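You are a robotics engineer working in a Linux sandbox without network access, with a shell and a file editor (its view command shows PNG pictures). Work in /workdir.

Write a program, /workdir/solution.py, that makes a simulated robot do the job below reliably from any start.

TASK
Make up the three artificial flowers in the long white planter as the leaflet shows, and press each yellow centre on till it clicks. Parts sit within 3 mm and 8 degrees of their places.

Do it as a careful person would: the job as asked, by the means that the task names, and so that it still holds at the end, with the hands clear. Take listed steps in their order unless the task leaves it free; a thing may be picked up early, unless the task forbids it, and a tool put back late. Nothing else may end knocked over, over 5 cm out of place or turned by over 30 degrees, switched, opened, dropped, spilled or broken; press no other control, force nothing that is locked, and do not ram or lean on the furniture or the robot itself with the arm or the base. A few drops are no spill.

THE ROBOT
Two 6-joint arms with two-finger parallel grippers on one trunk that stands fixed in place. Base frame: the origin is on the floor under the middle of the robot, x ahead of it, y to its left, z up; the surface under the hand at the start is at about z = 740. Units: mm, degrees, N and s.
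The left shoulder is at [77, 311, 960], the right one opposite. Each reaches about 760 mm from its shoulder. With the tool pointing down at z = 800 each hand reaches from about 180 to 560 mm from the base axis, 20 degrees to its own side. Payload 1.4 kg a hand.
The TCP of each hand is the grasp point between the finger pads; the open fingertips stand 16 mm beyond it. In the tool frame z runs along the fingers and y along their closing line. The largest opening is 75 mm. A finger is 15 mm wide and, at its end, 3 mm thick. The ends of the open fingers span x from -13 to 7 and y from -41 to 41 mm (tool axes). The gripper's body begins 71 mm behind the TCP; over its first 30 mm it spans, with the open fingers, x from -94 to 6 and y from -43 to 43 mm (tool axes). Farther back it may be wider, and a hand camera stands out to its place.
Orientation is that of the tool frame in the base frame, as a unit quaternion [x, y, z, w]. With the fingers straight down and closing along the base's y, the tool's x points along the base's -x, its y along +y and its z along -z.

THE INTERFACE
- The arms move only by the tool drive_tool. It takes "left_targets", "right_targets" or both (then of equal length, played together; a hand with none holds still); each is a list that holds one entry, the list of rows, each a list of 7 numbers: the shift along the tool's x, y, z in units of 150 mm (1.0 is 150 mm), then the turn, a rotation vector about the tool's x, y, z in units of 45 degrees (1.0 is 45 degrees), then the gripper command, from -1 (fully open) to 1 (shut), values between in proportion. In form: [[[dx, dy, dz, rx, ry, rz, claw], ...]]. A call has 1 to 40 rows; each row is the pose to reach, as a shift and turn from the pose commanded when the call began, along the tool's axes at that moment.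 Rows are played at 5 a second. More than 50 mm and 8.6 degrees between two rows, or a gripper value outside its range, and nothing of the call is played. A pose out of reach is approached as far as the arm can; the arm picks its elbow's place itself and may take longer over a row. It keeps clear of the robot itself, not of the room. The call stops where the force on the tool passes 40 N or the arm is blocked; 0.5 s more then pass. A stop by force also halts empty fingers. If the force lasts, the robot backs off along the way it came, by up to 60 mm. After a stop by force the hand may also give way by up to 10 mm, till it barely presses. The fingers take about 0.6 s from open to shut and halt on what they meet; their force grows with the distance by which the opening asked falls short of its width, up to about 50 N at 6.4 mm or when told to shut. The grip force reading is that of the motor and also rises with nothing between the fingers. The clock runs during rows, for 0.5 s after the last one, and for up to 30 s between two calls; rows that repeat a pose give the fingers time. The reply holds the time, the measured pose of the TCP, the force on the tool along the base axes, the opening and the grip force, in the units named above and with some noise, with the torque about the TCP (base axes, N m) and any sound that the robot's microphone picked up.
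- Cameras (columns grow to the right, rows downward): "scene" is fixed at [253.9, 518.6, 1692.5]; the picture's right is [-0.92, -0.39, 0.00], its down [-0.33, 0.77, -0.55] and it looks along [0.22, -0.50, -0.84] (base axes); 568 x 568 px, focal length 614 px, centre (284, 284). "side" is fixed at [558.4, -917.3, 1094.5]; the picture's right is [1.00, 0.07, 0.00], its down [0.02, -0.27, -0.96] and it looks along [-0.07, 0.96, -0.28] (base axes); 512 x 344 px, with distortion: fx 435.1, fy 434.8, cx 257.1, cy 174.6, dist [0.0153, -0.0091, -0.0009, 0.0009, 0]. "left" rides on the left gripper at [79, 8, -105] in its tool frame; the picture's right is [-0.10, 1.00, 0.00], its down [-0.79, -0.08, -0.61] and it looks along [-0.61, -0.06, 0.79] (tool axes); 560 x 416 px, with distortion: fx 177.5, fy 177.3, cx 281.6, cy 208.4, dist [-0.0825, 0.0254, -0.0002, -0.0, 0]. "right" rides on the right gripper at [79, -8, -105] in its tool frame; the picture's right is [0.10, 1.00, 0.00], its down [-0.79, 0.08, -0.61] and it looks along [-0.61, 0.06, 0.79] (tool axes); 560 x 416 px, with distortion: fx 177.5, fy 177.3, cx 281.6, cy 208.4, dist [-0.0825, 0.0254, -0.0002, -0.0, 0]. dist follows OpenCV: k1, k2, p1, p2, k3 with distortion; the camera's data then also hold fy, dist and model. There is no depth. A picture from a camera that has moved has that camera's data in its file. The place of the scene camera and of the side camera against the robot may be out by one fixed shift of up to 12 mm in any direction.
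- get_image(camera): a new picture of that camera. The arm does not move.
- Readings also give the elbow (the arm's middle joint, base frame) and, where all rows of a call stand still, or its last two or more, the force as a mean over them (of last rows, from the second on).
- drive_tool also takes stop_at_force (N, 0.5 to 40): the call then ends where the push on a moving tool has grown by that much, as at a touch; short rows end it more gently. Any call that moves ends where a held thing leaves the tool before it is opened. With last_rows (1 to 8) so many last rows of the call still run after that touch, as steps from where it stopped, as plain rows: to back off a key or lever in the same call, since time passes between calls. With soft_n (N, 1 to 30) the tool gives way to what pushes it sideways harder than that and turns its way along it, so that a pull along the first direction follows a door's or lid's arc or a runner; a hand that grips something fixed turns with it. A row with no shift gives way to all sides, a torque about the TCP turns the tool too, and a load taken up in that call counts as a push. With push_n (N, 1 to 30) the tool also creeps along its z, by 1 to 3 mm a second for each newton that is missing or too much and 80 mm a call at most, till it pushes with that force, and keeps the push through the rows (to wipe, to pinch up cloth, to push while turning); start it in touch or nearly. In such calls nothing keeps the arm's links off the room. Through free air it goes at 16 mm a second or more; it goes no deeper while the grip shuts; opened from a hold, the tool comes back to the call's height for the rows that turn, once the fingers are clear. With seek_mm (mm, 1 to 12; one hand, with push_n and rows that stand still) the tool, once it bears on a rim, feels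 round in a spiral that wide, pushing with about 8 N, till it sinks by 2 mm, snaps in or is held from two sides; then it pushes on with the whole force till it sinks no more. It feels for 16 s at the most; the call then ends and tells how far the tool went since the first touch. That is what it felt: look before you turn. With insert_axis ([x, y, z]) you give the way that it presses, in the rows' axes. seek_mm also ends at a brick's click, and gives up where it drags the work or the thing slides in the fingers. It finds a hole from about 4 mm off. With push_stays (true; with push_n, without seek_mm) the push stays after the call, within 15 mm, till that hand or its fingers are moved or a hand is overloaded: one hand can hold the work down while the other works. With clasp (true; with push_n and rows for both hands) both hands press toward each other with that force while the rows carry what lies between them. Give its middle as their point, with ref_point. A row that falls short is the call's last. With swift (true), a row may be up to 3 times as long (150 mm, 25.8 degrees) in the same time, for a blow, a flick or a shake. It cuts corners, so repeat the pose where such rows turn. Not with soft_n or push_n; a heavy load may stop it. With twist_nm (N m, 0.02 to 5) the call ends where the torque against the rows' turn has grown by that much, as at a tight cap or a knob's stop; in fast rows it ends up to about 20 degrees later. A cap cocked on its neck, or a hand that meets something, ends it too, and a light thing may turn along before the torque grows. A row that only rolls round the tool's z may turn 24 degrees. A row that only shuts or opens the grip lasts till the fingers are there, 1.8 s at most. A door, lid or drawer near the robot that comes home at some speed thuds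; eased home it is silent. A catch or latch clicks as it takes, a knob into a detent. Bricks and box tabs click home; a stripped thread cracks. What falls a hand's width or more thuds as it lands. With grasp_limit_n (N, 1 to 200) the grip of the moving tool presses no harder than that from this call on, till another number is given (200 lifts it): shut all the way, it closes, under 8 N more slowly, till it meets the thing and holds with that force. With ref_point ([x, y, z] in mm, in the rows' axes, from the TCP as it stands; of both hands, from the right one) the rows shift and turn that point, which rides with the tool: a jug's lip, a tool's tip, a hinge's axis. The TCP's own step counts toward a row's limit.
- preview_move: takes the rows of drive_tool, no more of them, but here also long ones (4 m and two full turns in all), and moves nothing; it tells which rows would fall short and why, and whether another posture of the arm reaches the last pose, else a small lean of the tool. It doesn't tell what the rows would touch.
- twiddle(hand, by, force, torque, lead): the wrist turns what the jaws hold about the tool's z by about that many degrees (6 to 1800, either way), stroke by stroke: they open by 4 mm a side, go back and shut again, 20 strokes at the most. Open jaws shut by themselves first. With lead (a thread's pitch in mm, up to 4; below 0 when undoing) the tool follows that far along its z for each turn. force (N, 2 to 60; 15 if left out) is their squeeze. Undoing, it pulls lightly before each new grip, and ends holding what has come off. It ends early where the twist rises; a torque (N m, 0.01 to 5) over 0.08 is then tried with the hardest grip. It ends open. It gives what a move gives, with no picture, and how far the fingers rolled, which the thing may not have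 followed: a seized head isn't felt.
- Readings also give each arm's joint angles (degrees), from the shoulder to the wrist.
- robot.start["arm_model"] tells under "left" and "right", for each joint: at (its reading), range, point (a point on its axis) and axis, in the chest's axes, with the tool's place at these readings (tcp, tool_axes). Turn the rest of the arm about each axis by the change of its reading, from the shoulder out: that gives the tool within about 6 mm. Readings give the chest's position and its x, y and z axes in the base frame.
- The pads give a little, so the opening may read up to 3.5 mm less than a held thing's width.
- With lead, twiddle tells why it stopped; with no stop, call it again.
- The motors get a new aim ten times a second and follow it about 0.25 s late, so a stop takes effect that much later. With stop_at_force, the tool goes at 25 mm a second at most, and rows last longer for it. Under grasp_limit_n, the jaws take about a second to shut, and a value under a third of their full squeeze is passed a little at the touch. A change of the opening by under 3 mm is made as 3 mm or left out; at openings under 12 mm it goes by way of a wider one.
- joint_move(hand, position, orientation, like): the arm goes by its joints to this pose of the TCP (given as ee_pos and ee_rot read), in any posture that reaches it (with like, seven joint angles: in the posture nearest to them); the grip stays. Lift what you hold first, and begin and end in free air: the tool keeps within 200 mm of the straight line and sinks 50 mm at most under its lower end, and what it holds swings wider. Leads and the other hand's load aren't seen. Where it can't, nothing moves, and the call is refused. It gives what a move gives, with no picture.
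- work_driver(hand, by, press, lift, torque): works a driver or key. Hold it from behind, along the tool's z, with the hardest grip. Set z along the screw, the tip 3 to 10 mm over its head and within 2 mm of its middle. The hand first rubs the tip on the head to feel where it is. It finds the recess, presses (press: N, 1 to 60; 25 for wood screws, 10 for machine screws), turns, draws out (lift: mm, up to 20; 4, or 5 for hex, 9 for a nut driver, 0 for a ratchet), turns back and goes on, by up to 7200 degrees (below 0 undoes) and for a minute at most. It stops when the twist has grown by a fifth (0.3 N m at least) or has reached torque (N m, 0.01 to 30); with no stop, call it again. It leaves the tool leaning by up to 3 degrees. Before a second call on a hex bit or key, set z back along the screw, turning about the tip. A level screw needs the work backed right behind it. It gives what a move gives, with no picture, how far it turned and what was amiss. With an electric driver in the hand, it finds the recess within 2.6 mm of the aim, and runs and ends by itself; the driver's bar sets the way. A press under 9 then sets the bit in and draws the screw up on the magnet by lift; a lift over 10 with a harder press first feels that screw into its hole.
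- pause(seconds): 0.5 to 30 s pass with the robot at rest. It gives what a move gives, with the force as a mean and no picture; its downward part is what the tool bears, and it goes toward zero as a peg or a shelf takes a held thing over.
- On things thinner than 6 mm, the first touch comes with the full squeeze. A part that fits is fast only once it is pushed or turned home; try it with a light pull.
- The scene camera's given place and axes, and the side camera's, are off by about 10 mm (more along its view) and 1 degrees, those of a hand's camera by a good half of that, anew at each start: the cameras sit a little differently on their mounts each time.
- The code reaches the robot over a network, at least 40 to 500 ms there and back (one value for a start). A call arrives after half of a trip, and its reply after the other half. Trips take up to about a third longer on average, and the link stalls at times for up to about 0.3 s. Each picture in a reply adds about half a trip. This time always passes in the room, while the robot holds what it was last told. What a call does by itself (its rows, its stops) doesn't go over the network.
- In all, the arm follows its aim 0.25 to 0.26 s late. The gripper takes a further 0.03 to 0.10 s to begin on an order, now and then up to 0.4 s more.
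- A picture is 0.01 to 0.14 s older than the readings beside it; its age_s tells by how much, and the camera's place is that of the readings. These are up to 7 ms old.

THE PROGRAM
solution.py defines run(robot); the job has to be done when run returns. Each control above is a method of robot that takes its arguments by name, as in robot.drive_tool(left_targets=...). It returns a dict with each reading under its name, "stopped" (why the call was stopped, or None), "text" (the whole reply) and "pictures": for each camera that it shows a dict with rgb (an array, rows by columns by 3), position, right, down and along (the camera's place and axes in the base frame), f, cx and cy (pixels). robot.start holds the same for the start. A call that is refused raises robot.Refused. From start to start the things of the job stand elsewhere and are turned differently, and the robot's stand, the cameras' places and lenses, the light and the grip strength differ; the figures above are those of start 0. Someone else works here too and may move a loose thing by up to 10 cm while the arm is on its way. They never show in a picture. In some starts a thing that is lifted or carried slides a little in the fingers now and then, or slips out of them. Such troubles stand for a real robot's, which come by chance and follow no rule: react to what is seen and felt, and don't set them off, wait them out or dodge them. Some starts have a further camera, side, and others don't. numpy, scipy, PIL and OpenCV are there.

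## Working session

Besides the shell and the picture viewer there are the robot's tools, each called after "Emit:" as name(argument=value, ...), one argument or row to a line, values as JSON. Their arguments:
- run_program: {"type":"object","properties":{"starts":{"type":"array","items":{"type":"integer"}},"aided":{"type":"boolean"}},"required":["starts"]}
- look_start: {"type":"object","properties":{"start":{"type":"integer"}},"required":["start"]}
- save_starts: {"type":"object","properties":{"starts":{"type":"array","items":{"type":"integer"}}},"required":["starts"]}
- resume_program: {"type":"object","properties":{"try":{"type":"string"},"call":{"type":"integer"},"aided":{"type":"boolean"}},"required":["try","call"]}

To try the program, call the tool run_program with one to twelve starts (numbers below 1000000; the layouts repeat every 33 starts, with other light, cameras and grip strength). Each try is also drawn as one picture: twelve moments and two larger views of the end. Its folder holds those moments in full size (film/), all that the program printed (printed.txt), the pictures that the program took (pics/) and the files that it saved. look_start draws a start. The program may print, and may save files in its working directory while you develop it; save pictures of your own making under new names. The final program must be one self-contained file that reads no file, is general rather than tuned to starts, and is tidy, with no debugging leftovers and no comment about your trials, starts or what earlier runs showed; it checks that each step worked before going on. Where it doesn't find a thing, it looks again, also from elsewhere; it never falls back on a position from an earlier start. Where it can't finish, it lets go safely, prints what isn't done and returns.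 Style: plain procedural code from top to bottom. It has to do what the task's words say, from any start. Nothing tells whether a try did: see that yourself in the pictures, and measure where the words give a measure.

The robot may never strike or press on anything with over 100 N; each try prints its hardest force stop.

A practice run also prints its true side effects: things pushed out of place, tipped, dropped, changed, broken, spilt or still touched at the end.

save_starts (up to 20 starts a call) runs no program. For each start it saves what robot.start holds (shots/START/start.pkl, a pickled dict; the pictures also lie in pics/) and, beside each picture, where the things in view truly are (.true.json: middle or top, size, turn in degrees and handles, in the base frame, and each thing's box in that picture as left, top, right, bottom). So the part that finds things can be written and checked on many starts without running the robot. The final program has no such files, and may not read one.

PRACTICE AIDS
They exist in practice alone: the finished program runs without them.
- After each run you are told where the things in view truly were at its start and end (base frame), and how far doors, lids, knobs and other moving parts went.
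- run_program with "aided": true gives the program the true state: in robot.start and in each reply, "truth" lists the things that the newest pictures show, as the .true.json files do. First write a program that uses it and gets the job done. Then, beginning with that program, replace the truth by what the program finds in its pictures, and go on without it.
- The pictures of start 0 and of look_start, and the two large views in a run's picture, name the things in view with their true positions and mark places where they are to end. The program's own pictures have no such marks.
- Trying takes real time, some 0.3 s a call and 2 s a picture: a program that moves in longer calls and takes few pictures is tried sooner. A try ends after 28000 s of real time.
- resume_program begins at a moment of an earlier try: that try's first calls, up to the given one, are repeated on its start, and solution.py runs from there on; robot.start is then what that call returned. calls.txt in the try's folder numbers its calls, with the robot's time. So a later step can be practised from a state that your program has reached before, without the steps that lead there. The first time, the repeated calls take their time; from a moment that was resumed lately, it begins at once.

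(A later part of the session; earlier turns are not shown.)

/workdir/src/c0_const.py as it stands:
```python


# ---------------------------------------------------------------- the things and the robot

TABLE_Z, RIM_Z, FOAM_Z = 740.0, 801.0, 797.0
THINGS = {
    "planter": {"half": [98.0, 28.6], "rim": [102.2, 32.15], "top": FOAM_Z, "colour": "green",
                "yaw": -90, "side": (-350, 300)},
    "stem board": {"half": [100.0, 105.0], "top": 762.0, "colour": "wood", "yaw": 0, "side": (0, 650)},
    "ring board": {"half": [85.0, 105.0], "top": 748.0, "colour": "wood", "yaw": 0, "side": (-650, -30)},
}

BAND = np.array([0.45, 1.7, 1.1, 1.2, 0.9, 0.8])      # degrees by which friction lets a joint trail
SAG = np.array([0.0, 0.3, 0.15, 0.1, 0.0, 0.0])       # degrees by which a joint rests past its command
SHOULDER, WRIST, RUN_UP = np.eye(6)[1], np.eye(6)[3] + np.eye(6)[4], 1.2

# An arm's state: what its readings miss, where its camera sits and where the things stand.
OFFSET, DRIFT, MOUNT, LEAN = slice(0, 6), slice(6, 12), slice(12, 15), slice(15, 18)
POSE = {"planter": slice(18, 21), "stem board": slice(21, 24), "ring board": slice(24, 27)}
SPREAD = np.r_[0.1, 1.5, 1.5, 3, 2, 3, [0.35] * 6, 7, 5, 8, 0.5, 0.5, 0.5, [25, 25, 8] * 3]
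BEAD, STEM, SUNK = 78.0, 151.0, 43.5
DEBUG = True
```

View /workdir/tmp/v.png

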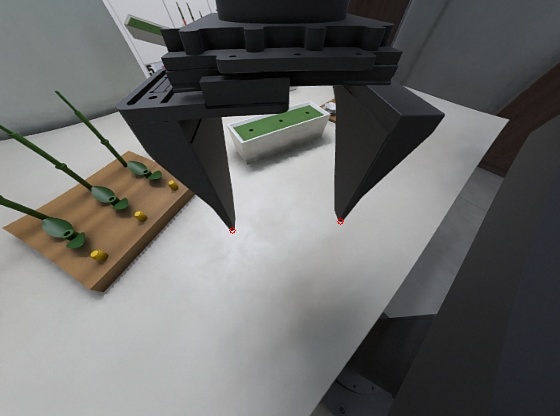

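```bash
cd /workdir; ls; ls src tmp | head -80; wc -l src/*; cat mk.sh ck.sh; nproc; free -g
```

```text
ck.sh
lib0.py
mk.sh
pics
runs
shots
solution.py
src
start0
tmp
src:
a_geom.py
b_see.py
c0_const.py
d_move.py
e_look.py
f_glide.py
g_parts.py
h_steps.py
x_dev.py

tmp:
A.pkl
an1.py
an2.py
an3.py
an4.py
cam.py
kin.py
kv.py
leaf.png
lib.py
obs.pkl
pv.py
sheet.py
sheet0.png
sheet12.png
sheet24.png
t1.py
t10.py
t11.py
t2.py
t3.py
t4.py
t5.py
t6.py
t7.py
t8.py
t9.py
truth.py
v.png
v1.png
v2.png
view.py
zv.py
  132 src/a_geom.py
   91 src/b_see.py
   22 src/c0_const.py
   61 src/d_move.py
  134 src/e_look.py
   86 src/f_glide.py
  100 src/g_parts.py
   70 src/h_steps.py
   74 src/x_dev.py
  770 total
#!/bin/bash
cd /workdir; cat src/a_geom.py src/c0_const.py src/b_see.py src/d_move.py src/e_look.py src/f_glide.py src/g_parts.py src/h_steps.py src/x_dev.py > solution.py; cat >> solution.py
#!/bin/bash
# appends a checkpoint of an earlier try to solution.py
python - "$1" "$2" >> /workdir/solution.py <<'P'
import sys,glob
print("CK =",repr(open(glob.glob(f'/workdir/runs/{sys.argv[1]}*')[0]+f'/ck_{sys.argv[2]}.pkl','rb').read()))
P
2
               total        used        free      shared  buff/cache   available
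Mem:               3           0           3           0           0           3
Swap:              0           0           0
```

```bash
cd /workdir; cat src/a_geom.py src/c0_const.py src/b_see.py src/d_move.py
```

```text
import cv2
import numpy as np
from scipy.ndimage import gaussian_filter1d, map_coordinates
from scipy.spatial.transform import Rotation

UP = np.array([0.0, 0.0, 1.0])
DRIVEN = [0, 1, 3, 4, 5, 6]          # the six real joints among the seven readings


# ---------------------------------------------------------------- geometry

def unit(v):
    return v / np.linalg.norm(v, axis=-1, keepdims=True)


def turn(vector):
    """Rotation matrix of a rotation vector in degrees."""
    return cv2.Rodrigues(np.radians(np.asarray(vector, float)))[0]


def turn_of(matrix):
    return np.degrees(Rotation.from_matrix(matrix).as_rotvec())


def along(yaw):
    return np.array([np.cos(np.radians(yaw)), np.sin(np.radians(yaw)), 0.0])


def bearing(v):
    return np.degrees(np.arctan2(v[1], v[0]))


def wrap(angle, period=360.0):
    return (angle + period / 2) % period - period / 2


def attitude(heading, pitch):
    """Tool axes with level jaws, the fingers raised by pitch from straight down."""
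    return turn([0, 0, heading]) @ turn([0, -pitch, 0]) @ np.diag([-1.0, 1.0, -1.0])


def placed(pose, points):
    """Points of a thing that stands at pose (x, y, yaw), in the base frame."""
    return np.asarray(points, float) @ turn([0, 0, pose[2]]).T + [pose[0], pose[1], 0.0]


def forward(arm, q):
    """Tool position, tool axes, and the Jacobians (per degree) of position and turn."""
    model = arm["model"]
    rot, shift, points, axes = np.eye(3), arm["chest"].copy(), [], []
    for angle, i in zip(q, DRIVEN):
        axis, point = unit(np.array(model["axis"][i])), np.array(model["point"][i])
        points.append(rot @ point + shift)
        axes.append(rot @ axis)
        step = turn(axis * (angle - model["at"][i]))
        shift = shift + rot @ (point - step @ point)
        rot = rot @ step
    tcp = rot @ model["tcp"] + shift
    axes = np.array(axes)
    return tcp, rot @ arm["tool_axes"], np.radians(np.cross(axes, tcp - np.array(points))).T, axes.T


def inverse(arm, tcp, axes, q):
    """Joint angles near q for a tool pose, and by how much they miss it."""
    q = np.array(q, float)
    for _ in range(60):
        at, rot, jp, jr = forward(arm, q)
        miss = np.r_[tcp - at, 3.0 * turn_of(axes @ rot.T)]
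        if np.linalg.norm(miss) < 0.003:
            break
        jac = np.vstack([jp, 3.0 * jr])
        step = np.linalg.solve(jac.T @ jac + 0.005 * np.eye(6), jac.T @ miss)
        q = np.clip(q + step * min(1.0, 12.0 / np.abs(step).max()), *arm["limits"].T)
    return q, np.linalg.norm(miss)


# ---------------------------------------------------------------- pictures

def make_view(picture):
    rgb = picture["rgb"].astype(np.float32)
    fy = picture.get("fy", picture["f"])
    return {"rgb": rgb, "soft": cv2.GaussianBlur(rgb, (0, 0), 0.8),
            "f": np.array([picture["f"], fy]), "c": np.array([picture["cx"], picture["cy"]]),
            "dist": np.array(picture.get("dist", np.zeros(5)), float),
            "at": np.array(picture["position"], float),
            "axes": np.array([picture["right"], picture["down"], picture["along"]], float).T}


def project(view, points):
    """Pixels of base-frame points; points behind or far beside the camera land outside."""
    local = (np.asarray(points, float) - view["at"]) @ view["axes"]
    depth = np.maximum(local[..., 2], 1.0)
    x, y = local[..., 0] / depth, local[..., 1] / depth
    k1, k2, p1, p2, k3 = view["dist"]
    r2 = np.minimum(x * x + y * y, 9.0)
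    gain = 1 + r2 * (k1 + r2 * (k2 + r2 * k3))
    u = x * gain + 2 * p1 * x * y + p2 * (r2 + 2 * x * x)
    v = y * gain + 2 * p2 * x * y + p1 * (r2 + 2 * y * y)
    pixels = np.stack([u, v], -1) * view["f"] + view["c"]
    return np.where(local[..., 2:] > 1.0, pixels, -1e4)


def rays(view, pixels):
    """Unit directions, in the base frame, through pixels."""
    (fx, fy), (cx, cy) = view["f"], view["c"]
    matrix = np.array([[fx, 0, cx], [0, fy, cy], [0, 0, 1.0]])
    flat = cv2.undistortPointsIter(np.asarray(pixels, float).reshape(-1, 1, 2), matrix, view["dist"],
                                   None, None, (cv2.TERM_CRITERIA_COUNT, 25, 0))[:, 0]
    out = unit(np.c_[flat, np.ones(len(flat))] @ view["axes"].T)
    return out.reshape(np.shape(pixels)[:-1] + (3,))


def on_level(view, pixels, z):
    way = rays(view, pixels)
    return view["at"] + way * ((z - view["at"][2]) / way[..., 2:])


def in_picture(view, pixels, margin=3):
    height, width = view["rgb"].shape[:2]
    return ((pixels >= margin) & (pixels <= [width - 1 - margin, height - 1 - margin])).all(-1)


def sample(image, pixels):
    where = [pixels[..., 1], pixels[..., 0]]
    if image.ndim == 2:
        return map_coordinates(image, where, order=1, mode="nearest")
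    return np.stack([map_coordinates(image[..., k], where, order=1, mode="nearest")
                     for k in range(image.shape[2])], -1)


def ramp(x, low, high):
    return np.clip((x - low) / (high - low), 0.0, 1.0)


# ---------------------------------------------------------------- the things and the robot

TABLE_Z, RIM_Z, FOAM_Z = 740.0, 801.0, 797.0
THINGS = {
    "planter": {"half": [98.0, 28.6], "rim": [102.2, 32.15], "top": FOAM_Z, "colour": "green",
                "yaw": -90, "side": (-350, 300)},
    "stem board": {"half": [100.0, 105.0], "top": 762.0, "colour": "wood", "yaw": 0, "side": (0, 650)},
    "ring board": {"half": [85.0, 105.0], "top": 748.0, "colour": "wood", "yaw": 0, "side": (-650, -30)},
}

BAND = np.array([0.45, 1.7, 1.1, 1.2, 0.9, 0.8])      # degrees by which friction lets a joint trail
SAG = np.array([0.0, 0.3, 0.15, 0.1, 0.0, 0.0])       # degrees by which a joint rests past its command
SHOULDER, WRIST, RUN_UP = np.eye(6)[1], np.eye(6)[3] + np.eye(6)[4], 1.2

# An arm's state: what its readings miss, where its camera sits and where the things stand.
OFFSET, DRIFT, MOUNT, LEAN = slice(0, 6), slice(6, 12), slice(12, 15), slice(15, 18)
POSE = {"planter": slice(18, 21), "stem board": slice(21, 24), "ring board": slice(24, 27)}
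SPREAD = np.r_[0.1, 1.5, 1.5, 3, 2, 3, [0.35] * 6, 7, 5, 8, 0.5, 0.5, 0.5, [25, 25, 8] * 3]
BEAD, STEM, SUNK = 78.0, 151.0, 43.5
DEBUG = True




def balance(view, white):
    """Takes the camera's colour cast out and adds how green, wooden and so on each pixel is."""
    for key in ("rgb", "soft"):
        view[key] = view[key] * (white.mean() / white).astype(np.float32)
    r, g, b = np.moveaxis(view["soft"], -1, 0)
    warm = (r - b) / (r + 8)
    view["green"] = ramp((g - np.maximum(r, b)) / (g + 8), 0.05, 0.16)
    view["yellow"] = ramp((g - b) / (g + 8), 0.52, 0.68) * ramp((r - g) / (r + 8), -0.05, 0.03)
    view["pink"] = ramp((r - g) / (r + 8), 0.3, 0.42) * ramp((b - g) / (r + 8), 0.0, 0.08)
    view["wood"] = (ramp(warm, 0.12, 0.22) * ramp((r - g) / (r + 8), 0.03, 0.1) * ramp(r, 35, 55)
                    * ramp((g - b) / (g + 8), 0.03, 0.1) * ramp((g - b) / (g + 8), 0.62, 0.52))


def outline(kind, pose, eye):
    """Points round a thing's coloured face as seen from eye, with their outward directions."""
    thing = THINGS[kind]
    eye = turn([0, 0, -pose[2]]) @ (eye - [pose[0], pose[1], 0.0])
    sides = [(0, 1), (1, 1), (0, -1), (1, -1)]
    reach, level = [], []
    for axis, sign in sides:
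        half, z = thing["half"][axis], thing["top"]
        if kind == "planter":
            rim = thing["rim"][axis]
            half = min(half, rim + (rim - sign * eye[axis]) * (RIM_Z - z) / max(eye[2] - RIM_Z, 5.0))
        elif sign * eye[axis] > half:
            z = TABLE_Z
        reach.append(half)
        level.append(z)
    points, outward = [], []
    for k, (axis, sign) in enumerate(sides):
        low, high = -reach[3 - axis] + 5, reach[1 - axis] - 5
        side = np.zeros((max(int((high - low) / 4), 2), 3))
        side[:, axis], side[:, 2] = sign * reach[k], level[k]
        side[:, 1 - axis] = np.linspace(low, high, len(side))
        points.append(side)
        outward.append(np.tile(sign * np.eye(3)[axis], (len(side), 1)))
    return np.vstack(points), np.vstack(outward)


def peak(values):
    """Index, with its fraction, and height of the highest value in each row."""
    k = np.clip(values.argmax(1), 1, values.shape[1] - 2)
    a, b, c = (values[np.arange(len(k)), k + d] for d in (-1, 0, 1))
    return k + np.clip(0.5 * (a - c) / np.minimum(a - 2 * b + c, -1e-6), -1, 1), b


def find_outline(view, kind, pose, reach):
    """Where the outline's points really are in the picture: (points, pixels, normals)."""
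    points, outward = outline(kind, pose, view["at"])
    pixels = project(view, placed(pose, points))
    tangent = unit(project(view, placed(pose, points + np.cross(UP, outward))) - pixels + 1e-9)
    normal = np.c_[tangent[:, 1], -tangent[:, 0]]
    normal *= np.sign(((project(view, placed(pose, points + outward)) - pixels) * normal).sum(1))[:, None]
    steps = np.arange(-reach - 2, reach + 2.01, 0.5)
    line = pixels[:, None] + steps[:, None] * normal[:, None]
    colour = sample(view[THINGS[kind]["colour"]], line)
    blue = sample(view["soft"][..., 2], line)
    inside, outside = slice(0, -8), slice(8, None)
    fits = colour[:, inside] * (1 - colour[:, outside]) * ramp(blue[:, outside] / (blue[:, inside] + 5), 1.1, 1.4)
    rise = blue[:, 5:-3] - blue[:, 3:-5]
    if reach > 4:
        fits *= fits[:, ::-1].cumsum(1)[:, ::-1] < 9
    index, strength = peak(rise * (gaussian_filter1d(fits, 1.5, axis=1) if reach > 3 else fits.max(1)[:, None]))
    found = pixels + (index * 0.5 - reach)[:, None] * normal
    good = (strength > 4) & (fits.max(1) > 0.4) & in_picture(view, found, 5) & (index > 0.5) & (index < 4 * reach - 0.5)
    return points[good], (found - 0.24 * normal)[good], normal[good], int(in_picture(view, pixels, 5).sum())


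def search(view, kind):
    """Best match (x, y, yaw) of a thing's coloured face anywhere on the table, and its score."""
    thing, cell = THINGS[kind], 4.0
    xs, ys = np.arange(250, 860, cell), np.arange(*thing["side"], cell)
    grid = np.stack([*np.meshgrid(xs, ys, indexing="ij"), np.full((len(xs), len(ys)), thing["top"])], -1)
    pixels = project(view, grid)
    seen = in_picture(view, pixels)
    value = (sample(view[thing["colour"]], pixels) * seen).astype(np.float32)
    offsets = np.stack(np.meshgrid(*[np.arange(-44, 45) * cell] * 2, indexing="ij"), -1)
    best = (-1.0, None)
    for yaw in np.arange(-45, 46, 5.0) + thing["yaw"]:
        beyond = (np.abs(offsets @ turn([0, 0, yaw])[:2, :2]) - thing["half"]).max(-1)
        face, band = beyond < 0, (beyond > 4) & (beyond < 28)
        score = cv2.filter2D(value, -1, (face / face.sum() - band / band.sum()).astype(np.float32),
                             borderType=cv2.BORDER_CONSTANT)
        i, j = np.unravel_index(score.argmax(), score.shape)
        if score[i, j] > best[0]:
            best = (score[i, j], np.array([xs[i], ys[j], yaw]))
    return best[1], best[0]


# ---------------------------------------------------------------- moving an arm

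def read(arm, reply):
    """Takes an arm's readings from a reply."""
    hand = arm["hand"]
    axes = Rotation.from_quat(reply[hand + "_ee_rot"]).as_matrix()
    rough = np.array(reply[hand + "_joint angles"], float)[DRIVEN]
    arm["q"] = inverse(arm, np.array(reply[hand + "_ee_pos"], float), axes, rough)[0]
    arm["width"] = reply[hand + "_width"]
    arm["force"] = np.array(reply[hand + "_ft_force"], float)


def make_arm(robot, hand):
    model = robot.start["arm_model"][hand]
    arm = {"robot": robot, "hand": hand, "model": model, "side": 1 if hand == "left" else -1,
           "chest": np.array(robot.start["chest position"], float),
           "tool_axes": Rotation.from_matrix(np.array(model["tool_axes"]).T).as_matrix(),
           "limits": np.array([model["range"][i] for i in DRIVEN], float), "claw": -1.0,
           "lead": np.array([BAND - SAG, -BAND - SAG])}
    read(arm, robot.start)
    arm["command"] = arm["q"].copy()
    view, (tcp, axes) = make_view(robot.start["pictures"][hand]), forward(arm, arm["q"])[:2]
    arm["eye"] = (view["at"] - tcp) @ axes
    arm["eye_axes"] = Rotation.from_matrix(axes.T @ view["axes"]).as_matrix()
    arm["state"], arm["cov"], arm["found"] = np.zeros(len(SPREAD)), np.diag(SPREAD ** 2), set()
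    return arm


def play(arm, commands, **options):
    """Sends joint commands as rows; steps that are too long for one row are split."""
    poses = [forward(arm, arm["command"])[:2]]
    steps = [arm["command"]]
    for command in commands:
        at, axes = forward(arm, command)[:2]
        count = int(max(np.linalg.norm(at - poses[-1][0]) / 46, np.linalg.norm(turn_of(axes @ poses[-1][1].T)) / 8)) + 1
        for q in np.linspace(steps[-1], command, count + 1)[1:]:
            steps.append(q)
            poses.append(forward(arm, q)[:2])
    for first in range(0, len(steps) - 1, 40):
        origin, frame = poses[first]
        rows = [[*map(float, (at - origin) @ frame / 150), *map(float, turn_of(frame.T @ axes) / 45), arm["claw"]]
                for at, axes in poses[first + 1:first + 41]]
        reply = arm["robot"].drive_tool(**{arm["hand"] + "_targets": [rows]}, **options)
        read(arm, reply)
        arm["command"] = steps[first + len(rows)]
        if reply["stopped"]:
            break
    return reply


def anchor(arm, q):
    """Sets the command anew, in absolute terms."""
    at, axes = forward(arm, q)[:2]
    reply = arm["robot"].joint_move(hand=arm["hand"], position=at.tolist(),
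                                    orientation=Rotation.from_matrix(axes).as_quat().tolist(),
                                    like=np.insert(q, 2, 0.0).tolist())
    read(arm, reply)
    arm["command"] = np.array(q, float)
    return reply
```

```bash
cd /workdir; cat src/e_look.py src/f_glide.py
```

```text
# ---------------------------------------------------------------- knowing where things are

def tool_of(arm, q=None, state=None):
    """True position and axes of the tool at joint readings q."""
    q, state = arm["q"] if q is None else q, arm["state"] if state is None else state
    return forward(arm, q + state[OFFSET] + state[DRIFT])[:2]


def aimed(arm, view, state=None):
    """The view with the camera where the arm's state puts it."""
    state = arm["state"] if state is None else state
    tcp, axes = tool_of(arm, view["q"], state)
    return dict(view, tcp=tcp, tool=axes, at=tcp + axes @ (arm["eye"] + state[MOUNT]),
                axes=axes @ turn(state[LEAN]) @ arm["eye_axes"])


def photo(arm):
    view = make_view(arm["robot"].get_image(camera=arm["hand"])["pictures"][arm["hand"]])
    axes = view["axes"] @ arm["eye_axes"].T
    view["q"] = inverse(arm, view["at"] - axes @ arm["eye"], axes, arm["q"])[0]
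    if "white" in arm:
        balance(view, arm["white"])
    return aimed(arm, view)


def improve(prior, cov, state, misses, scale):
    """A few robust Gauss-Newton steps on an arm's state; returns it with its covariance."""
    known = np.linalg.inv(cov)
    for _ in range(3):
        miss = misses(state)
        jac = np.array([(misses(state + step) - miss) / 0.01 for step in 0.01 * np.eye(len(state))]).T
        weight = 1 / (1 + (miss / scale) ** 2) / scale ** 2
        normal = known + jac.T @ (jac * weight[:, None])
        state = state - np.linalg.solve(normal, known @ (state - prior) + jac.T @ (weight * miss))
    return state, np.linalg.inv(normal)


def loosen(cov, part, spread):
    """The covariance with one part of the state taken as unknown again."""
    cov = cov.copy()
    cov[part, :], cov[:, part] = 0.0, 0.0
    cov[part, part] = np.diag(np.square(spread))
    return cov


def fit_outline(arm, view, kind, prior, cov, reaches):
    """The arm's state fitted to a thing's outline, and the share of that outline that agrees."""
    state = prior
    for reach in reaches:
        points, found, normal, total = find_outline(aimed(arm, view, state), kind, state[POSE[kind]], reach)
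        if len(points) < 25:
            return prior, cov, 0.0

        def misses(x):
            return ((project(aimed(arm, view, x), placed(x[POSE[kind]], points)) - found) * normal).sum(1)

        state, fitted = improve(prior, cov, state, misses, max(reach / 3, 0.7))
    return state, fitted, (np.abs(misses(state)) < 0.9).sum() / total


def locate(arm, view, kind):
    """Finds a thing in a view, near its last place or else anywhere; tells whether it did."""
    prior, cov = arm["state"].copy(), loosen(arm["cov"], DRIFT, SPREAD[DRIFT])
    prior[DRIFT], part, share = 0.0, POSE[kind], 0.0
    if kind in arm["found"]:
        cov[part, part] += np.diag([4.0, 4.0, 1.0]) ** 2
        state, fitted, share = fit_outline(arm, view, kind, prior, cov, (12, 7, 4, 2))
    if share < 0.6:
        prior[part], score = search(aimed(arm, view, prior), kind)
        cov = loosen(cov, part, SPREAD[part])
        prior[part] = fit_outline(arm, view, kind, prior, cov, (24, 16, 12))[0][part]
        prior[part.stop - 1] = THINGS[kind]["yaw"] + wrap(prior[part.stop - 1] - THINGS[kind]["yaw"], 90)
        again = fit_outline(arm, view, kind, prior, cov, (20, 12, 7, 4, 2))
        if score > 0.25 and again[2] > share + 0.05:
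            state, fitted, share = again
    if share < 0.42:
        return False
    arm["state"], arm["cov"] = state, fitted
    arm["found"].add(kind)
    arm["share"] = share
    return True


def find_fingertips(view):
    """Pixels of the two fingertips, which have to stand out against the bare table."""
    soft = view["soft"]
    grey = soft.mean(2)
    cx, cy = np.round(view["c"]).astype(int)
    body = np.median(grey[-50:-5, cx - 15:cx + 15])
    bright = np.percentile(grey[cy - 90:cy, cx - 90:cx + 90], 80)
    dark = (grey < body + 0.3 * (bright - body)) & (soft.max(2) - soft.min(2) < 0.3 * grey + 3)
    dark[:cy - 60], dark[:, :cx - 110], dark[:, cx + 110:] = False, False, False
    labels = cv2.connectedComponents(cv2.morphologyEx(dark.astype(np.uint8), cv2.MORPH_OPEN, np.ones((3, 3))))[1]
    hand = labels == np.bincount(labels[-50:-5, cx - 15:cx + 15].ravel(), minlength=2)[1:].argmax() + 1
    ys, xs = np.nonzero(hand)
    tips = []
    for side in (xs < cx, xs >= cx):
        if not side.any():
            return None
        y = ys[side].min()
        x = int(xs[side][ys[side] <= y + 1].mean())
        rows, columns = np.arange(y + 2, y + 12), np.arange(x - 14, x + 15)
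        patch = grey[rows][:, columns]
        weight = ramp(patch, np.percentile(patch, 75) * 0.8, np.percentile(patch, 75) * 0.55)
        middle = np.polyfit(rows, (weight * columns).sum(1) / (weight.sum(1) + 1e-6), 1)
        down = np.arange(y + 4, y - 7, -0.25)
        profile = sample(grey, np.c_[np.polyval(middle, down), down])
        half = (profile[0] + np.median(profile[-8:])) / 2
        k = max(np.argmax(profile > half), 1)
        row = np.interp(half, profile[k - 1:k + 1], down[k - 1:k + 1])
        tips.append([np.polyval(middle, row), row])
    return np.array(tips)


def fit_mount(arm, view):
    """Tells the camera's true place on the hand from the open fingertips."""
    found = find_fingertips(view)
    if found is None:
        return False
    tips = np.array([[5.0, side * (arm["width"] + 3.5) / 2, 16.0] for side in (-1, 1)])

    def misses(x):
        seen = aimed(arm, view, x)
        return (project(seen, seen["tcp"] + tips @ seen["tool"].T) - found).ravel()

    state, cov = improve(arm["state"], arm["cov"], arm["state"], misses, 15.0)
    state, cov = improve(arm["state"], arm["cov"], state, misses, 2.0)
    state, cov = improve(arm["state"], arm["cov"], state, misses, 0.5)
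    if np.abs(misses(state)).max() > 1.5 or np.abs(state[MOUNT]).max() > 30:
        return False
    arm["state"], arm["cov"] = state, cov
    return True


# ---------------------------------------------------------------- moving against the joints' friction

def solve(arm, tcp, axes, q):
    """The joint readings at which the tool truly has a pose, and by how much they miss it."""
    offset = arm["state"][OFFSET] + arm["state"][DRIFT]
    q, miss = inverse(arm, np.asarray(tcp, float), axes, q + offset)
    return q - offset, miss


def led(arm, q, way):
    """The command that brings joints to q when they move up (way 1), down (-1) or rest (0)."""
    up, down = arm["lead"]
    return q + (up + down) / 2 + way * (up - down) / 2


def follow(arm, path, free=True, **options):
    """Takes the joints through a list of readings and lets them rest; in free air it learns their friction."""
    steps = np.diff([arm["q"], *path], axis=0)
    way = np.clip(steps / 0.02, -1, 1) * (np.abs(steps).sum(0) > 0.15)
    commands = list(led(arm, path, way))
    reply = play(arm, commands + [commands[-1]] * 2 + [led(arm, path[-1], 0)], **options)
    if free and not reply["stopped"]:
        for side, sign in enumerate((1, -1)):
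            sure = (way[-3:] * sign > 0.99).all(0) & (steps[-6:].sum(0) * sign > 1.0)
            arm["lead"][side] += 0.3 * sure * np.clip(path[-1] - arm["q"], -0.6, 0.6)
    return reply


def line(arm, poses, speed):
    """Joint readings, a row apart, along straight lines through poses (tcp, axes)."""
    (at, now), path = tool_of(arm), [arm["q"]]
    for k, (tcp, axes) in enumerate(poses):
        twist = turn_of(axes @ now.T)
        count = int(np.ceil(max(np.linalg.norm(tcp - at), 4 * np.linalg.norm(twist), 0.1) / (speed * 0.2)))
        shares = np.arange(1, count + 1) / count
        if k == len(poses) - 1 and speed > 60:
            shares = np.r_[shares[:-1], 1 - 0.45 / count, 1 - 0.12 / count, 1]
        for share in shares:
            q, miss = solve(arm, at + share * (tcp - at), turn(share * twist) @ now, path[-1])
            path.append(q)
            if miss > 1:
                print("MISS", miss, tcp)
        at, now = np.asarray(tcp, float), axes
    return np.array(path[1:])


def glide(arm, *poses, speed=160.0, **options):
    return follow(arm, line(arm, poses, speed), **options)


def set_claw(arm, opening, **options):
    arm["claw"] = float(1 - opening / 37.5)
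    return play(arm, [arm["command"]] * 2, **options)


def radial(arm, point):
    """The heading at which the wrist stays straight."""
    return bearing(np.asarray(point)[:2] - arm["model"]["point"][0][:2])


def rest(arm):
    return play(arm, [led(arm, arm["q"], 0)])


def levers(arm, point):
    """How far a point that rides with the tool goes for a degree of each joint."""
    tcp, _, shifts, turns = forward(arm, arm["q"] + arm["state"][OFFSET] + arm["state"][DRIFT])
    return shifts + np.radians(np.cross(turns.T, point - tcp)).T


def run_up(arm, aim):
    """Brings the wrist to aim, always from above and from the same side, which is what makes it repeat."""
    play(arm, [led(arm, aim - RUN_UP * WRIST, -WRIST)] * 2
         + [led(arm, aim - RUN_UP * WRIST * k / 3, WRIST) for k in (2, 1, 0, 0)] + [led(arm, aim, 0)])


def dip(arm, depth, speed=15.0):
    """Lowers the tool by the shoulder alone, so that the other joints stay as they are."""
    step = SHOULDER * depth / -levers(arm, tool_of(arm)[0])[2, 1]
    way = SHOULDER * np.sign(depth)
    start = arm["command"] + SHOULDER * (led(arm, arm["q"], 0) - arm["command"])
    lead = led(arm, np.zeros(6), way) - led(arm, np.zeros(6), 0)
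    count = int(abs(depth) / speed / 0.2) + 1
    return play(arm, [start + lead + step * min(k / count, 1) for k in range(count + 3)] + [start + step])
```

```bash
cd /workdir; cat src/g_parts.py src/h_steps.py src/x_dev.py
```

```text
# ---------------------------------------------------------------- seeing the parts

def sideways(view, point, axis=UP):
    """The direction square to an axis and to the line of sight; it points to the viewer's right."""
    return unit(np.cross(point - view["at"], axis))


def strip(view, image, foot, top, across):
    """The picture along a line from foot to top, a row to the millimetre, at these offsets across it."""
    line = np.linspace(foot, top, int(np.linalg.norm(top - foot)) + 1)
    pixels = project(view, line[:, None] + across[:, None] * sideways(view, foot, top - foot))
    return sample(image, pixels), in_picture(view, pixels)


def find_bar(view, foot, top, width, reach, lean):
    """Ends of the dark green bar near the line from foot to top, and how much of it shows."""
    step = 0.25
    across = np.arange(-reach - width, reach + width + 0.01, step)
    colour, seen = strip(view, view["soft"], foot, top, across)
    level = np.sqrt(colour + 4)
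    edge = np.linalg.norm(np.gradient(level, step, axis=1), axis=2) * seen
    r, g, b = np.moveaxis(colour, -1, 0)
    inner = np.maximum(ramp((g - b) / (g + 8), 0.08, 0.25) * ramp(g - r, 0, 5), ramp(g, 45, 25))
    k = int(round(width / 2 / step))
    bar = np.sqrt(np.roll(edge, k, 1) * np.roll(edge, -k, 1))
    bar = (np.tanh(bar / 0.8) * inner * np.exp(-edge / (bar + 0.1)))[:, 2 * k:-2 * k]
    across, rows = across[2 * k:-2 * k], np.linspace(-0.5, 0.5, len(bar))
    slopes = np.arange(-lean, lean + 0.01, 0.5)
    sums = [map_coordinates(bar, np.broadcast_arrays(np.arange(len(bar))[:, None], np.arange(len(across))
                                                     + rows[:, None] * slope / step), order=1).mean(0) for slope in slopes]
    i, j = np.unravel_index(np.argmax(sums), np.shape(sums))
    fit, full = np.array([slopes[i], across[j]]), np.arange(edge.shape[1]) * step - reach - width
    for window in (1.5, 1.0):
        sides = []
        for sign in (-1, 1):
            near = np.abs(full - np.polyval(fit, rows)[:, None] - sign * max(width / 2, 1.7)) < window
            index, height = peak(edge * near)
            index, height = np.where(near[np.arange(len(rows)), np.round(index).astype(int)], [peak_at(edge, index), height], 0)
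            sides.append((index * step - reach - width, height))
        middle = (sides[0][0] + sides[1][0]) / 2
        weight = np.tanh(np.minimum(sides[0][1], sides[1][1])) * ramp(np.abs(sides[1][0] - sides[0][0] - width), 1.6, 0.8)
        for scale in (0.6, 0.3, 0.3):
            w = weight / (1 + ((middle - np.polyval(fit, rows)) / scale) ** 2)
            terms = np.c_[rows, np.ones(len(rows))]
            fit = fit + np.linalg.solve(terms.T @ (terms * w[:, None]) + 0.02 * np.eye(2), terms.T @ (w * (middle - terms @ fit)))
    side = sideways(view, foot, top - foot)
    return foot + np.polyval(fit, -0.5) * side, top + np.polyval(fit, 0.5) * side, np.max(sums)


def peak_at(values, index):
    """The nearest true summit to index in each row."""
    k = np.clip(np.round(index).astype(int), 1, values.shape[1] - 2)
    a, b, c = (values[np.arange(len(k)), k + d] for d in (-1, 0, 1))
    return k + np.clip(0.5 * (a - c) / np.minimum(a - 2 * b + c, -1e-6), -1, 1)


def find_hole(view, hole):
    """Middle of the dark hole near a point on the foam, or None."""
    span = np.arange(-9, 9.1, 0.4)
    grid = hole + np.stack([*np.meshgrid(span, span), np.zeros((len(span),) * 2)], -1)
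    pixels = project(view, grid)
    green = sample(view["soft"][..., 1], pixels)
    foam, darkest = np.median(green), green.min()
    if darkest > 0.6 * foam or not in_picture(view, pixels[8:-8, 8:-8]).all():
        return None
    weight = ramp(green, darkest + 0.35 * (foam - darkest), darkest + 0.1 * (foam - darkest))
    return (grid * weight[..., None]).sum((0, 1)) / weight.sum()


def meet(views, points):
    """The point that two views see in the directions of these points."""
    squares = [np.eye(3) - np.outer(*[unit(point - view["at"])] * 2) for view, point in zip(views, points)]
    return np.linalg.solve(sum(squares), sum(square @ point for square, point in zip(squares, points)))


def carried(view, pose, into):
    """A view from a frame in which the planter stands at pose, in the frame where it stands at into."""
    spin = turn([0, 0, into[2] - pose[2]])
    return dict(view, at=spin @ (view["at"] - [*pose[:2], 0]) + [*into[:2], 0], axes=spin @ view["axes"])


def plumb(views, bars, z):
    """Where, at height z, the line runs that two views see as these bars."""
    normals = np.array([unit(np.cross(bar[0] - view["at"], bar[1] - view["at"])) for view, bar in zip(views, bars)])
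    offsets = np.array([normal @ view["at"] for normal, view in zip(normals, views)])
    return np.r_[np.linalg.solve(normals[:, :2], offsets - normals[:, 2] * z), z]


def find_bead(view, foot, top):
    """Height of the bead on the stem that runs from foot to top, and how clearly it shows."""
    across = np.array([-8.0, -4.7, 4.7, 8.0])
    colour, seen = strip(view, view["soft"], foot, top, across)
    level = np.sqrt(colour + 4)
    step = np.minimum(*(np.linalg.norm(level[:, k] - level[:, k + 1], axis=1) for k in (0, 2))) * seen.all(1)
    dark = -level[:, 1:3, 1].mean(1)
    bump = gaussian_filter1d(dark, 1.5) - gaussian_filter1d(dark, 6.0)
    index, strength = peak((bump * np.tanh(step / 2))[None])
    return foot[2] + (top[2] - foot[2]) * index[0] / (len(colour) - 1), strength[0]


# ---------------------------------------------------------------- the steps

def both_views(arm, helper):
    """Pictures of both hands' cameras, in the working arm's frame."""
    planter = POSE["planter"]
    return [photo(arm), carried(photo(helper), helper["state"][planter], arm["state"][planter])]


def sight_stem(arm, helper, hole, held):
    """Where the held stem's foot is, which way it points and where the hole is; None if not seen."""
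    views = both_views(arm, helper)
    tcp, axes = views[0]["tcp"], views[0]["tool"]
    foot, up = tcp + axes @ held["point"], axes @ held["up"]
    bars = [find_bar(view, foot + 6 * up, foot + 68 * up, 7.0, 14, 10) for view in views]
    holes = [find_hole(view, hole) for view in views]
    if DEBUG:
        held["views"] = views
    if min(bar[2] for bar in bars) < 0.35 or any(h is None for h in holes):
        print("not seen", [bar[2] for bar in bars], holes)
        return None
    low, high = plumb(views, bars, foot[2] + 55), plumb(views, bars, foot[2] + 92)
    beads = [find_bead(view, low, high) for view in views]
    up = unit(high - low)
    foot = low + up * ((beads[0][0] - low[2]) / up[2] - BEAD)
    held["point"], held["up"] = (foot - tcp) @ axes, up @ axes
    ways = np.array([sideways(view, hole) for view in views])
    hole = np.r_[np.linalg.solve(ways[:, :2], (ways * holes).sum(1)), hole[2]]
    if DEBUG:
        print("   bars %.2f %.2f" % (bars[0][2], bars[1][2]), "beads", np.ravel(beads), end=" ")
    return foot, up, hole


def align(arm, sight, gap, tolerance):
    """Brings a held part to where a dip of the shoulder sets it on its target; returns the gap left, or None."""
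    aim, lost = None, 0
    for _ in range(12):
        seen = sight()
        if seen is None:
            lost += 1
            if lost == 2:
                return None
            dip(arm, -5)
            continue
        point, up, target = seen
        lever = levers(arm, point)
        fall = lever[:, 1] / -lever[2, 1]
        height = point[2] - target[2]
        miss = (target - point - fall * height)[:2]
        lean = turn_of(Rotation.align_vectors([UP], [up])[0].as_matrix())
        if DEBUG:
            print("miss", miss.round(2), "height %.1f" % height, "lean", lean[:2])
        if np.linalg.norm(miss) < tolerance and aim is not None and height > 1:
            return height
        if np.linalg.norm(miss) > 6 or np.linalg.norm(lean) > 4 or abs(height - gap) > 8:
            tcp, axes = tool_of(arm)
            goal = target - fall * gap + turn(lean) @ (tcp - point)
            glide(arm, (goal + 8 * UP, turn(lean) @ axes), (goal, turn(lean) @ axes), speed=40)
            aim = arm["q"].copy()
        else:
            landing = lever[:2] + np.outer(fall[:2], lever[2])
            step = np.r_[0, 0, 0, np.linalg.solve(landing[:, 3:5], miss), 0]
            aim = (arm["q"] if aim is None else aim) + step
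            excess = height + lever[2] @ step - gap
            if abs(excess) > 3.5:
                dip(arm, excess)
                aim[1] = arm["q"][1]
        run_up(arm, aim)
    return None

import pickle, time
np.set_printoptions(linewidth=200, suppress=True, precision=1)
DATA = {}
def truth(reply, name, near=None):
    T = [t for t in reply.get("truth", []) if name in t["name"]]
    if near is not None and T:
        T = [min(T, key=lambda t: np.linalg.norm(np.array(t["centre"])[:len(near)] - near))]
    return [(t["centre"], t["yaw"], t["tilt"]) for t in T]
def keep(name, arm, view=None):
    view = photo(arm) if view is None else view
    slim = {k: view[k] for k in ("f", "c", "dist", "at", "axes", "q", "tcp", "tool")}
    slim["rgb"] = np.clip(view["rgb"], 0, 255).astype("u1")
    slim["state"] = arm["state"].copy(); slim["width"] = arm["width"]; slim["hand"] = arm["hand"]
    pickle.dump(slim, open(name + ".pkl", "wb"))
    return view
class Counted:
    def __init__(s, robot, n=0): s.r = robot; s.n = n; s.start = robot.start; s.last = robot.start; s.Refused = robot.Refused
    def __getattr__(s, name):
        def call(**kw):
            s.n += 1; s.last = getattr(s.r, name)(**kw); return s.last
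        return call
def checkpoint(name, rb, *arms):
    pickle.dump((rb.n, [{k: v for k, v in a.items() if k != "robot"} for a in arms]), open(f"ck_{name}.pkl", "wb"))
    print("CHECKPOINT", name, "call", rb.n, "t", rb.last.get("t"))
def camera_pose(arm, eye, heading, pitch):
    axes = attitude(heading, pitch)
    return np.asarray(eye, float) - axes @ (arm["eye"] + arm["state"][MOUNT]), axes
def spot(arm, kind, point):
    return placed(arm["state"][POSE[kind]], point)
def prepare(arm):
    s = arm["side"]
    anchor(arm, solve(arm, [340, s * 300, 990], attitude(0, 10), arm["q"])[0])
    glide(arm, (np.array([310, s * 140, 900.]), attitude(-s * 35, 0)))
    view = photo(arm)
    arm["white"] = np.median(view["rgb"][100:180, 240:320].reshape(-1, 3), 0); balance(view, arm["white"])
    print("mount", fit_mount(arm, view), arm["state"][12:18]); keep(arm["hand"] + "_mount", arm, view)
    glide(arm, (np.array([400, s * 280, 990.]), attitude(-s * 10, 20)))
    view = photo(arm)
    print([locate(arm, view, k) for k in ("planter", "stem board" if s > 0 else "ring board")], arm["state"][:6], arm["state"][18:])

def restore(robot, run, name):
    n, arms = pickle.loads(CK)
    rb = Counted(robot, n)
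    for a in arms: a["robot"] = rb
    return rb, *arms
def see(arm, kind, name=None):
    v = photo(arm); ok = locate(arm, v, kind); v = aimed(arm, v)
    print(arm["hand"], kind, ok, "%.2f" % arm.get("share", 0), arm["state"][POSE[kind]], arm["state"][DRIFT])
    if name: keep(name, arm, v)
    return v
def watch(arm, target, view_dir, dist, dz, off, pitch):
    pose = camera_pose(arm, target - dist * along(view_dir) + [0, 0, dz], view_dir - arm["side"] * -off, pitch)
    arm["claw"] = 0.9
    return glide(arm, pose)
def stem(rb,L,R,k):
    y=70*(k-1); p=spot(L,'stem board',[60,y,848]); h=radial(L,p); A=attitude(h,55); L['claw']=0.0
    glide(L,(p-150*along(h)+[0,0,100],A),(p-150*along(h)+[0,0,30],A)); see(L,'stem board'); p=spot(L,'stem board',[60,y,848])
    glide(L,(p-50*along(h),A),(p,A),speed=90); print('at',tool_of(L)[0]-p, turn_of(tool_of(L)[1]@A.T))
    r=set_claw(L,0); print(L['width'],truth(r,'stem',p)); p,A2=tool_of(L); held={'point':(744-p[2])*UP@A2,'up':UP@A2}
    hole=spot(L,'planter',[-y,0,FOAM_Z]); h=radial(L,hole); B=attitude(h,55)
    glide(L,(p+[0,0,25],A),speed=50,free=False)
    r=glide(L,(p+[0,0,85],A),(hole+[0,0,104+25]-50*along(h),B))
    see(L,'planter'); hole=spot(L,'planter',[-y,0,FOAM_Z])
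    watch(R,spot(R,'planter',[-y,0,FOAM_Z]),h+80,240,170,40,45); see(R,'planter')
    glide(L,(hole+[0,0,104+20],B),(hole+[0,0,104+10],B),speed=70); run_up(L,L['q'].copy())
    gap=align(L,lambda:sight_stem(L,R,hole,held),9,.35); print('gap',gap,truth(rb.last,'stem',hole),'t',rb.last.get('t'))
    keep(f'st{k}_a',L,held['views'][0]); keep(f'st{k}_w',R,held['views'][1])
    p=tool_of(L)[0]; r=dip(L,gap+7); print('dip',tool_of(L)[0]-p,truth(r,'stem',hole),truth(r,'planter'))
    q,A=tool_of(L)
    if p[2]-q[2]<gap+2: print('MISSED'); raise SystemExit
    r=glide(L,(np.r_[q[:2],p[2]-gap-SUNK+3],A),speed=30,free=False); print('down',tool_of(L)[0]-p,truth(r,'stem',hole),truth(r,'planter'),L['force'])
    r=set_claw(L,25); print('open',truth(r,'stem',hole)); q,A=tool_of(L)
    r=glide(L,(q-50*along(h)+[0,0,10],A),(q-90*along(h)+[0,0,80],A),speed=120); print('end',truth(r,'stem',hole),truth(r,'planter'),r['t'],L['lead'])
```

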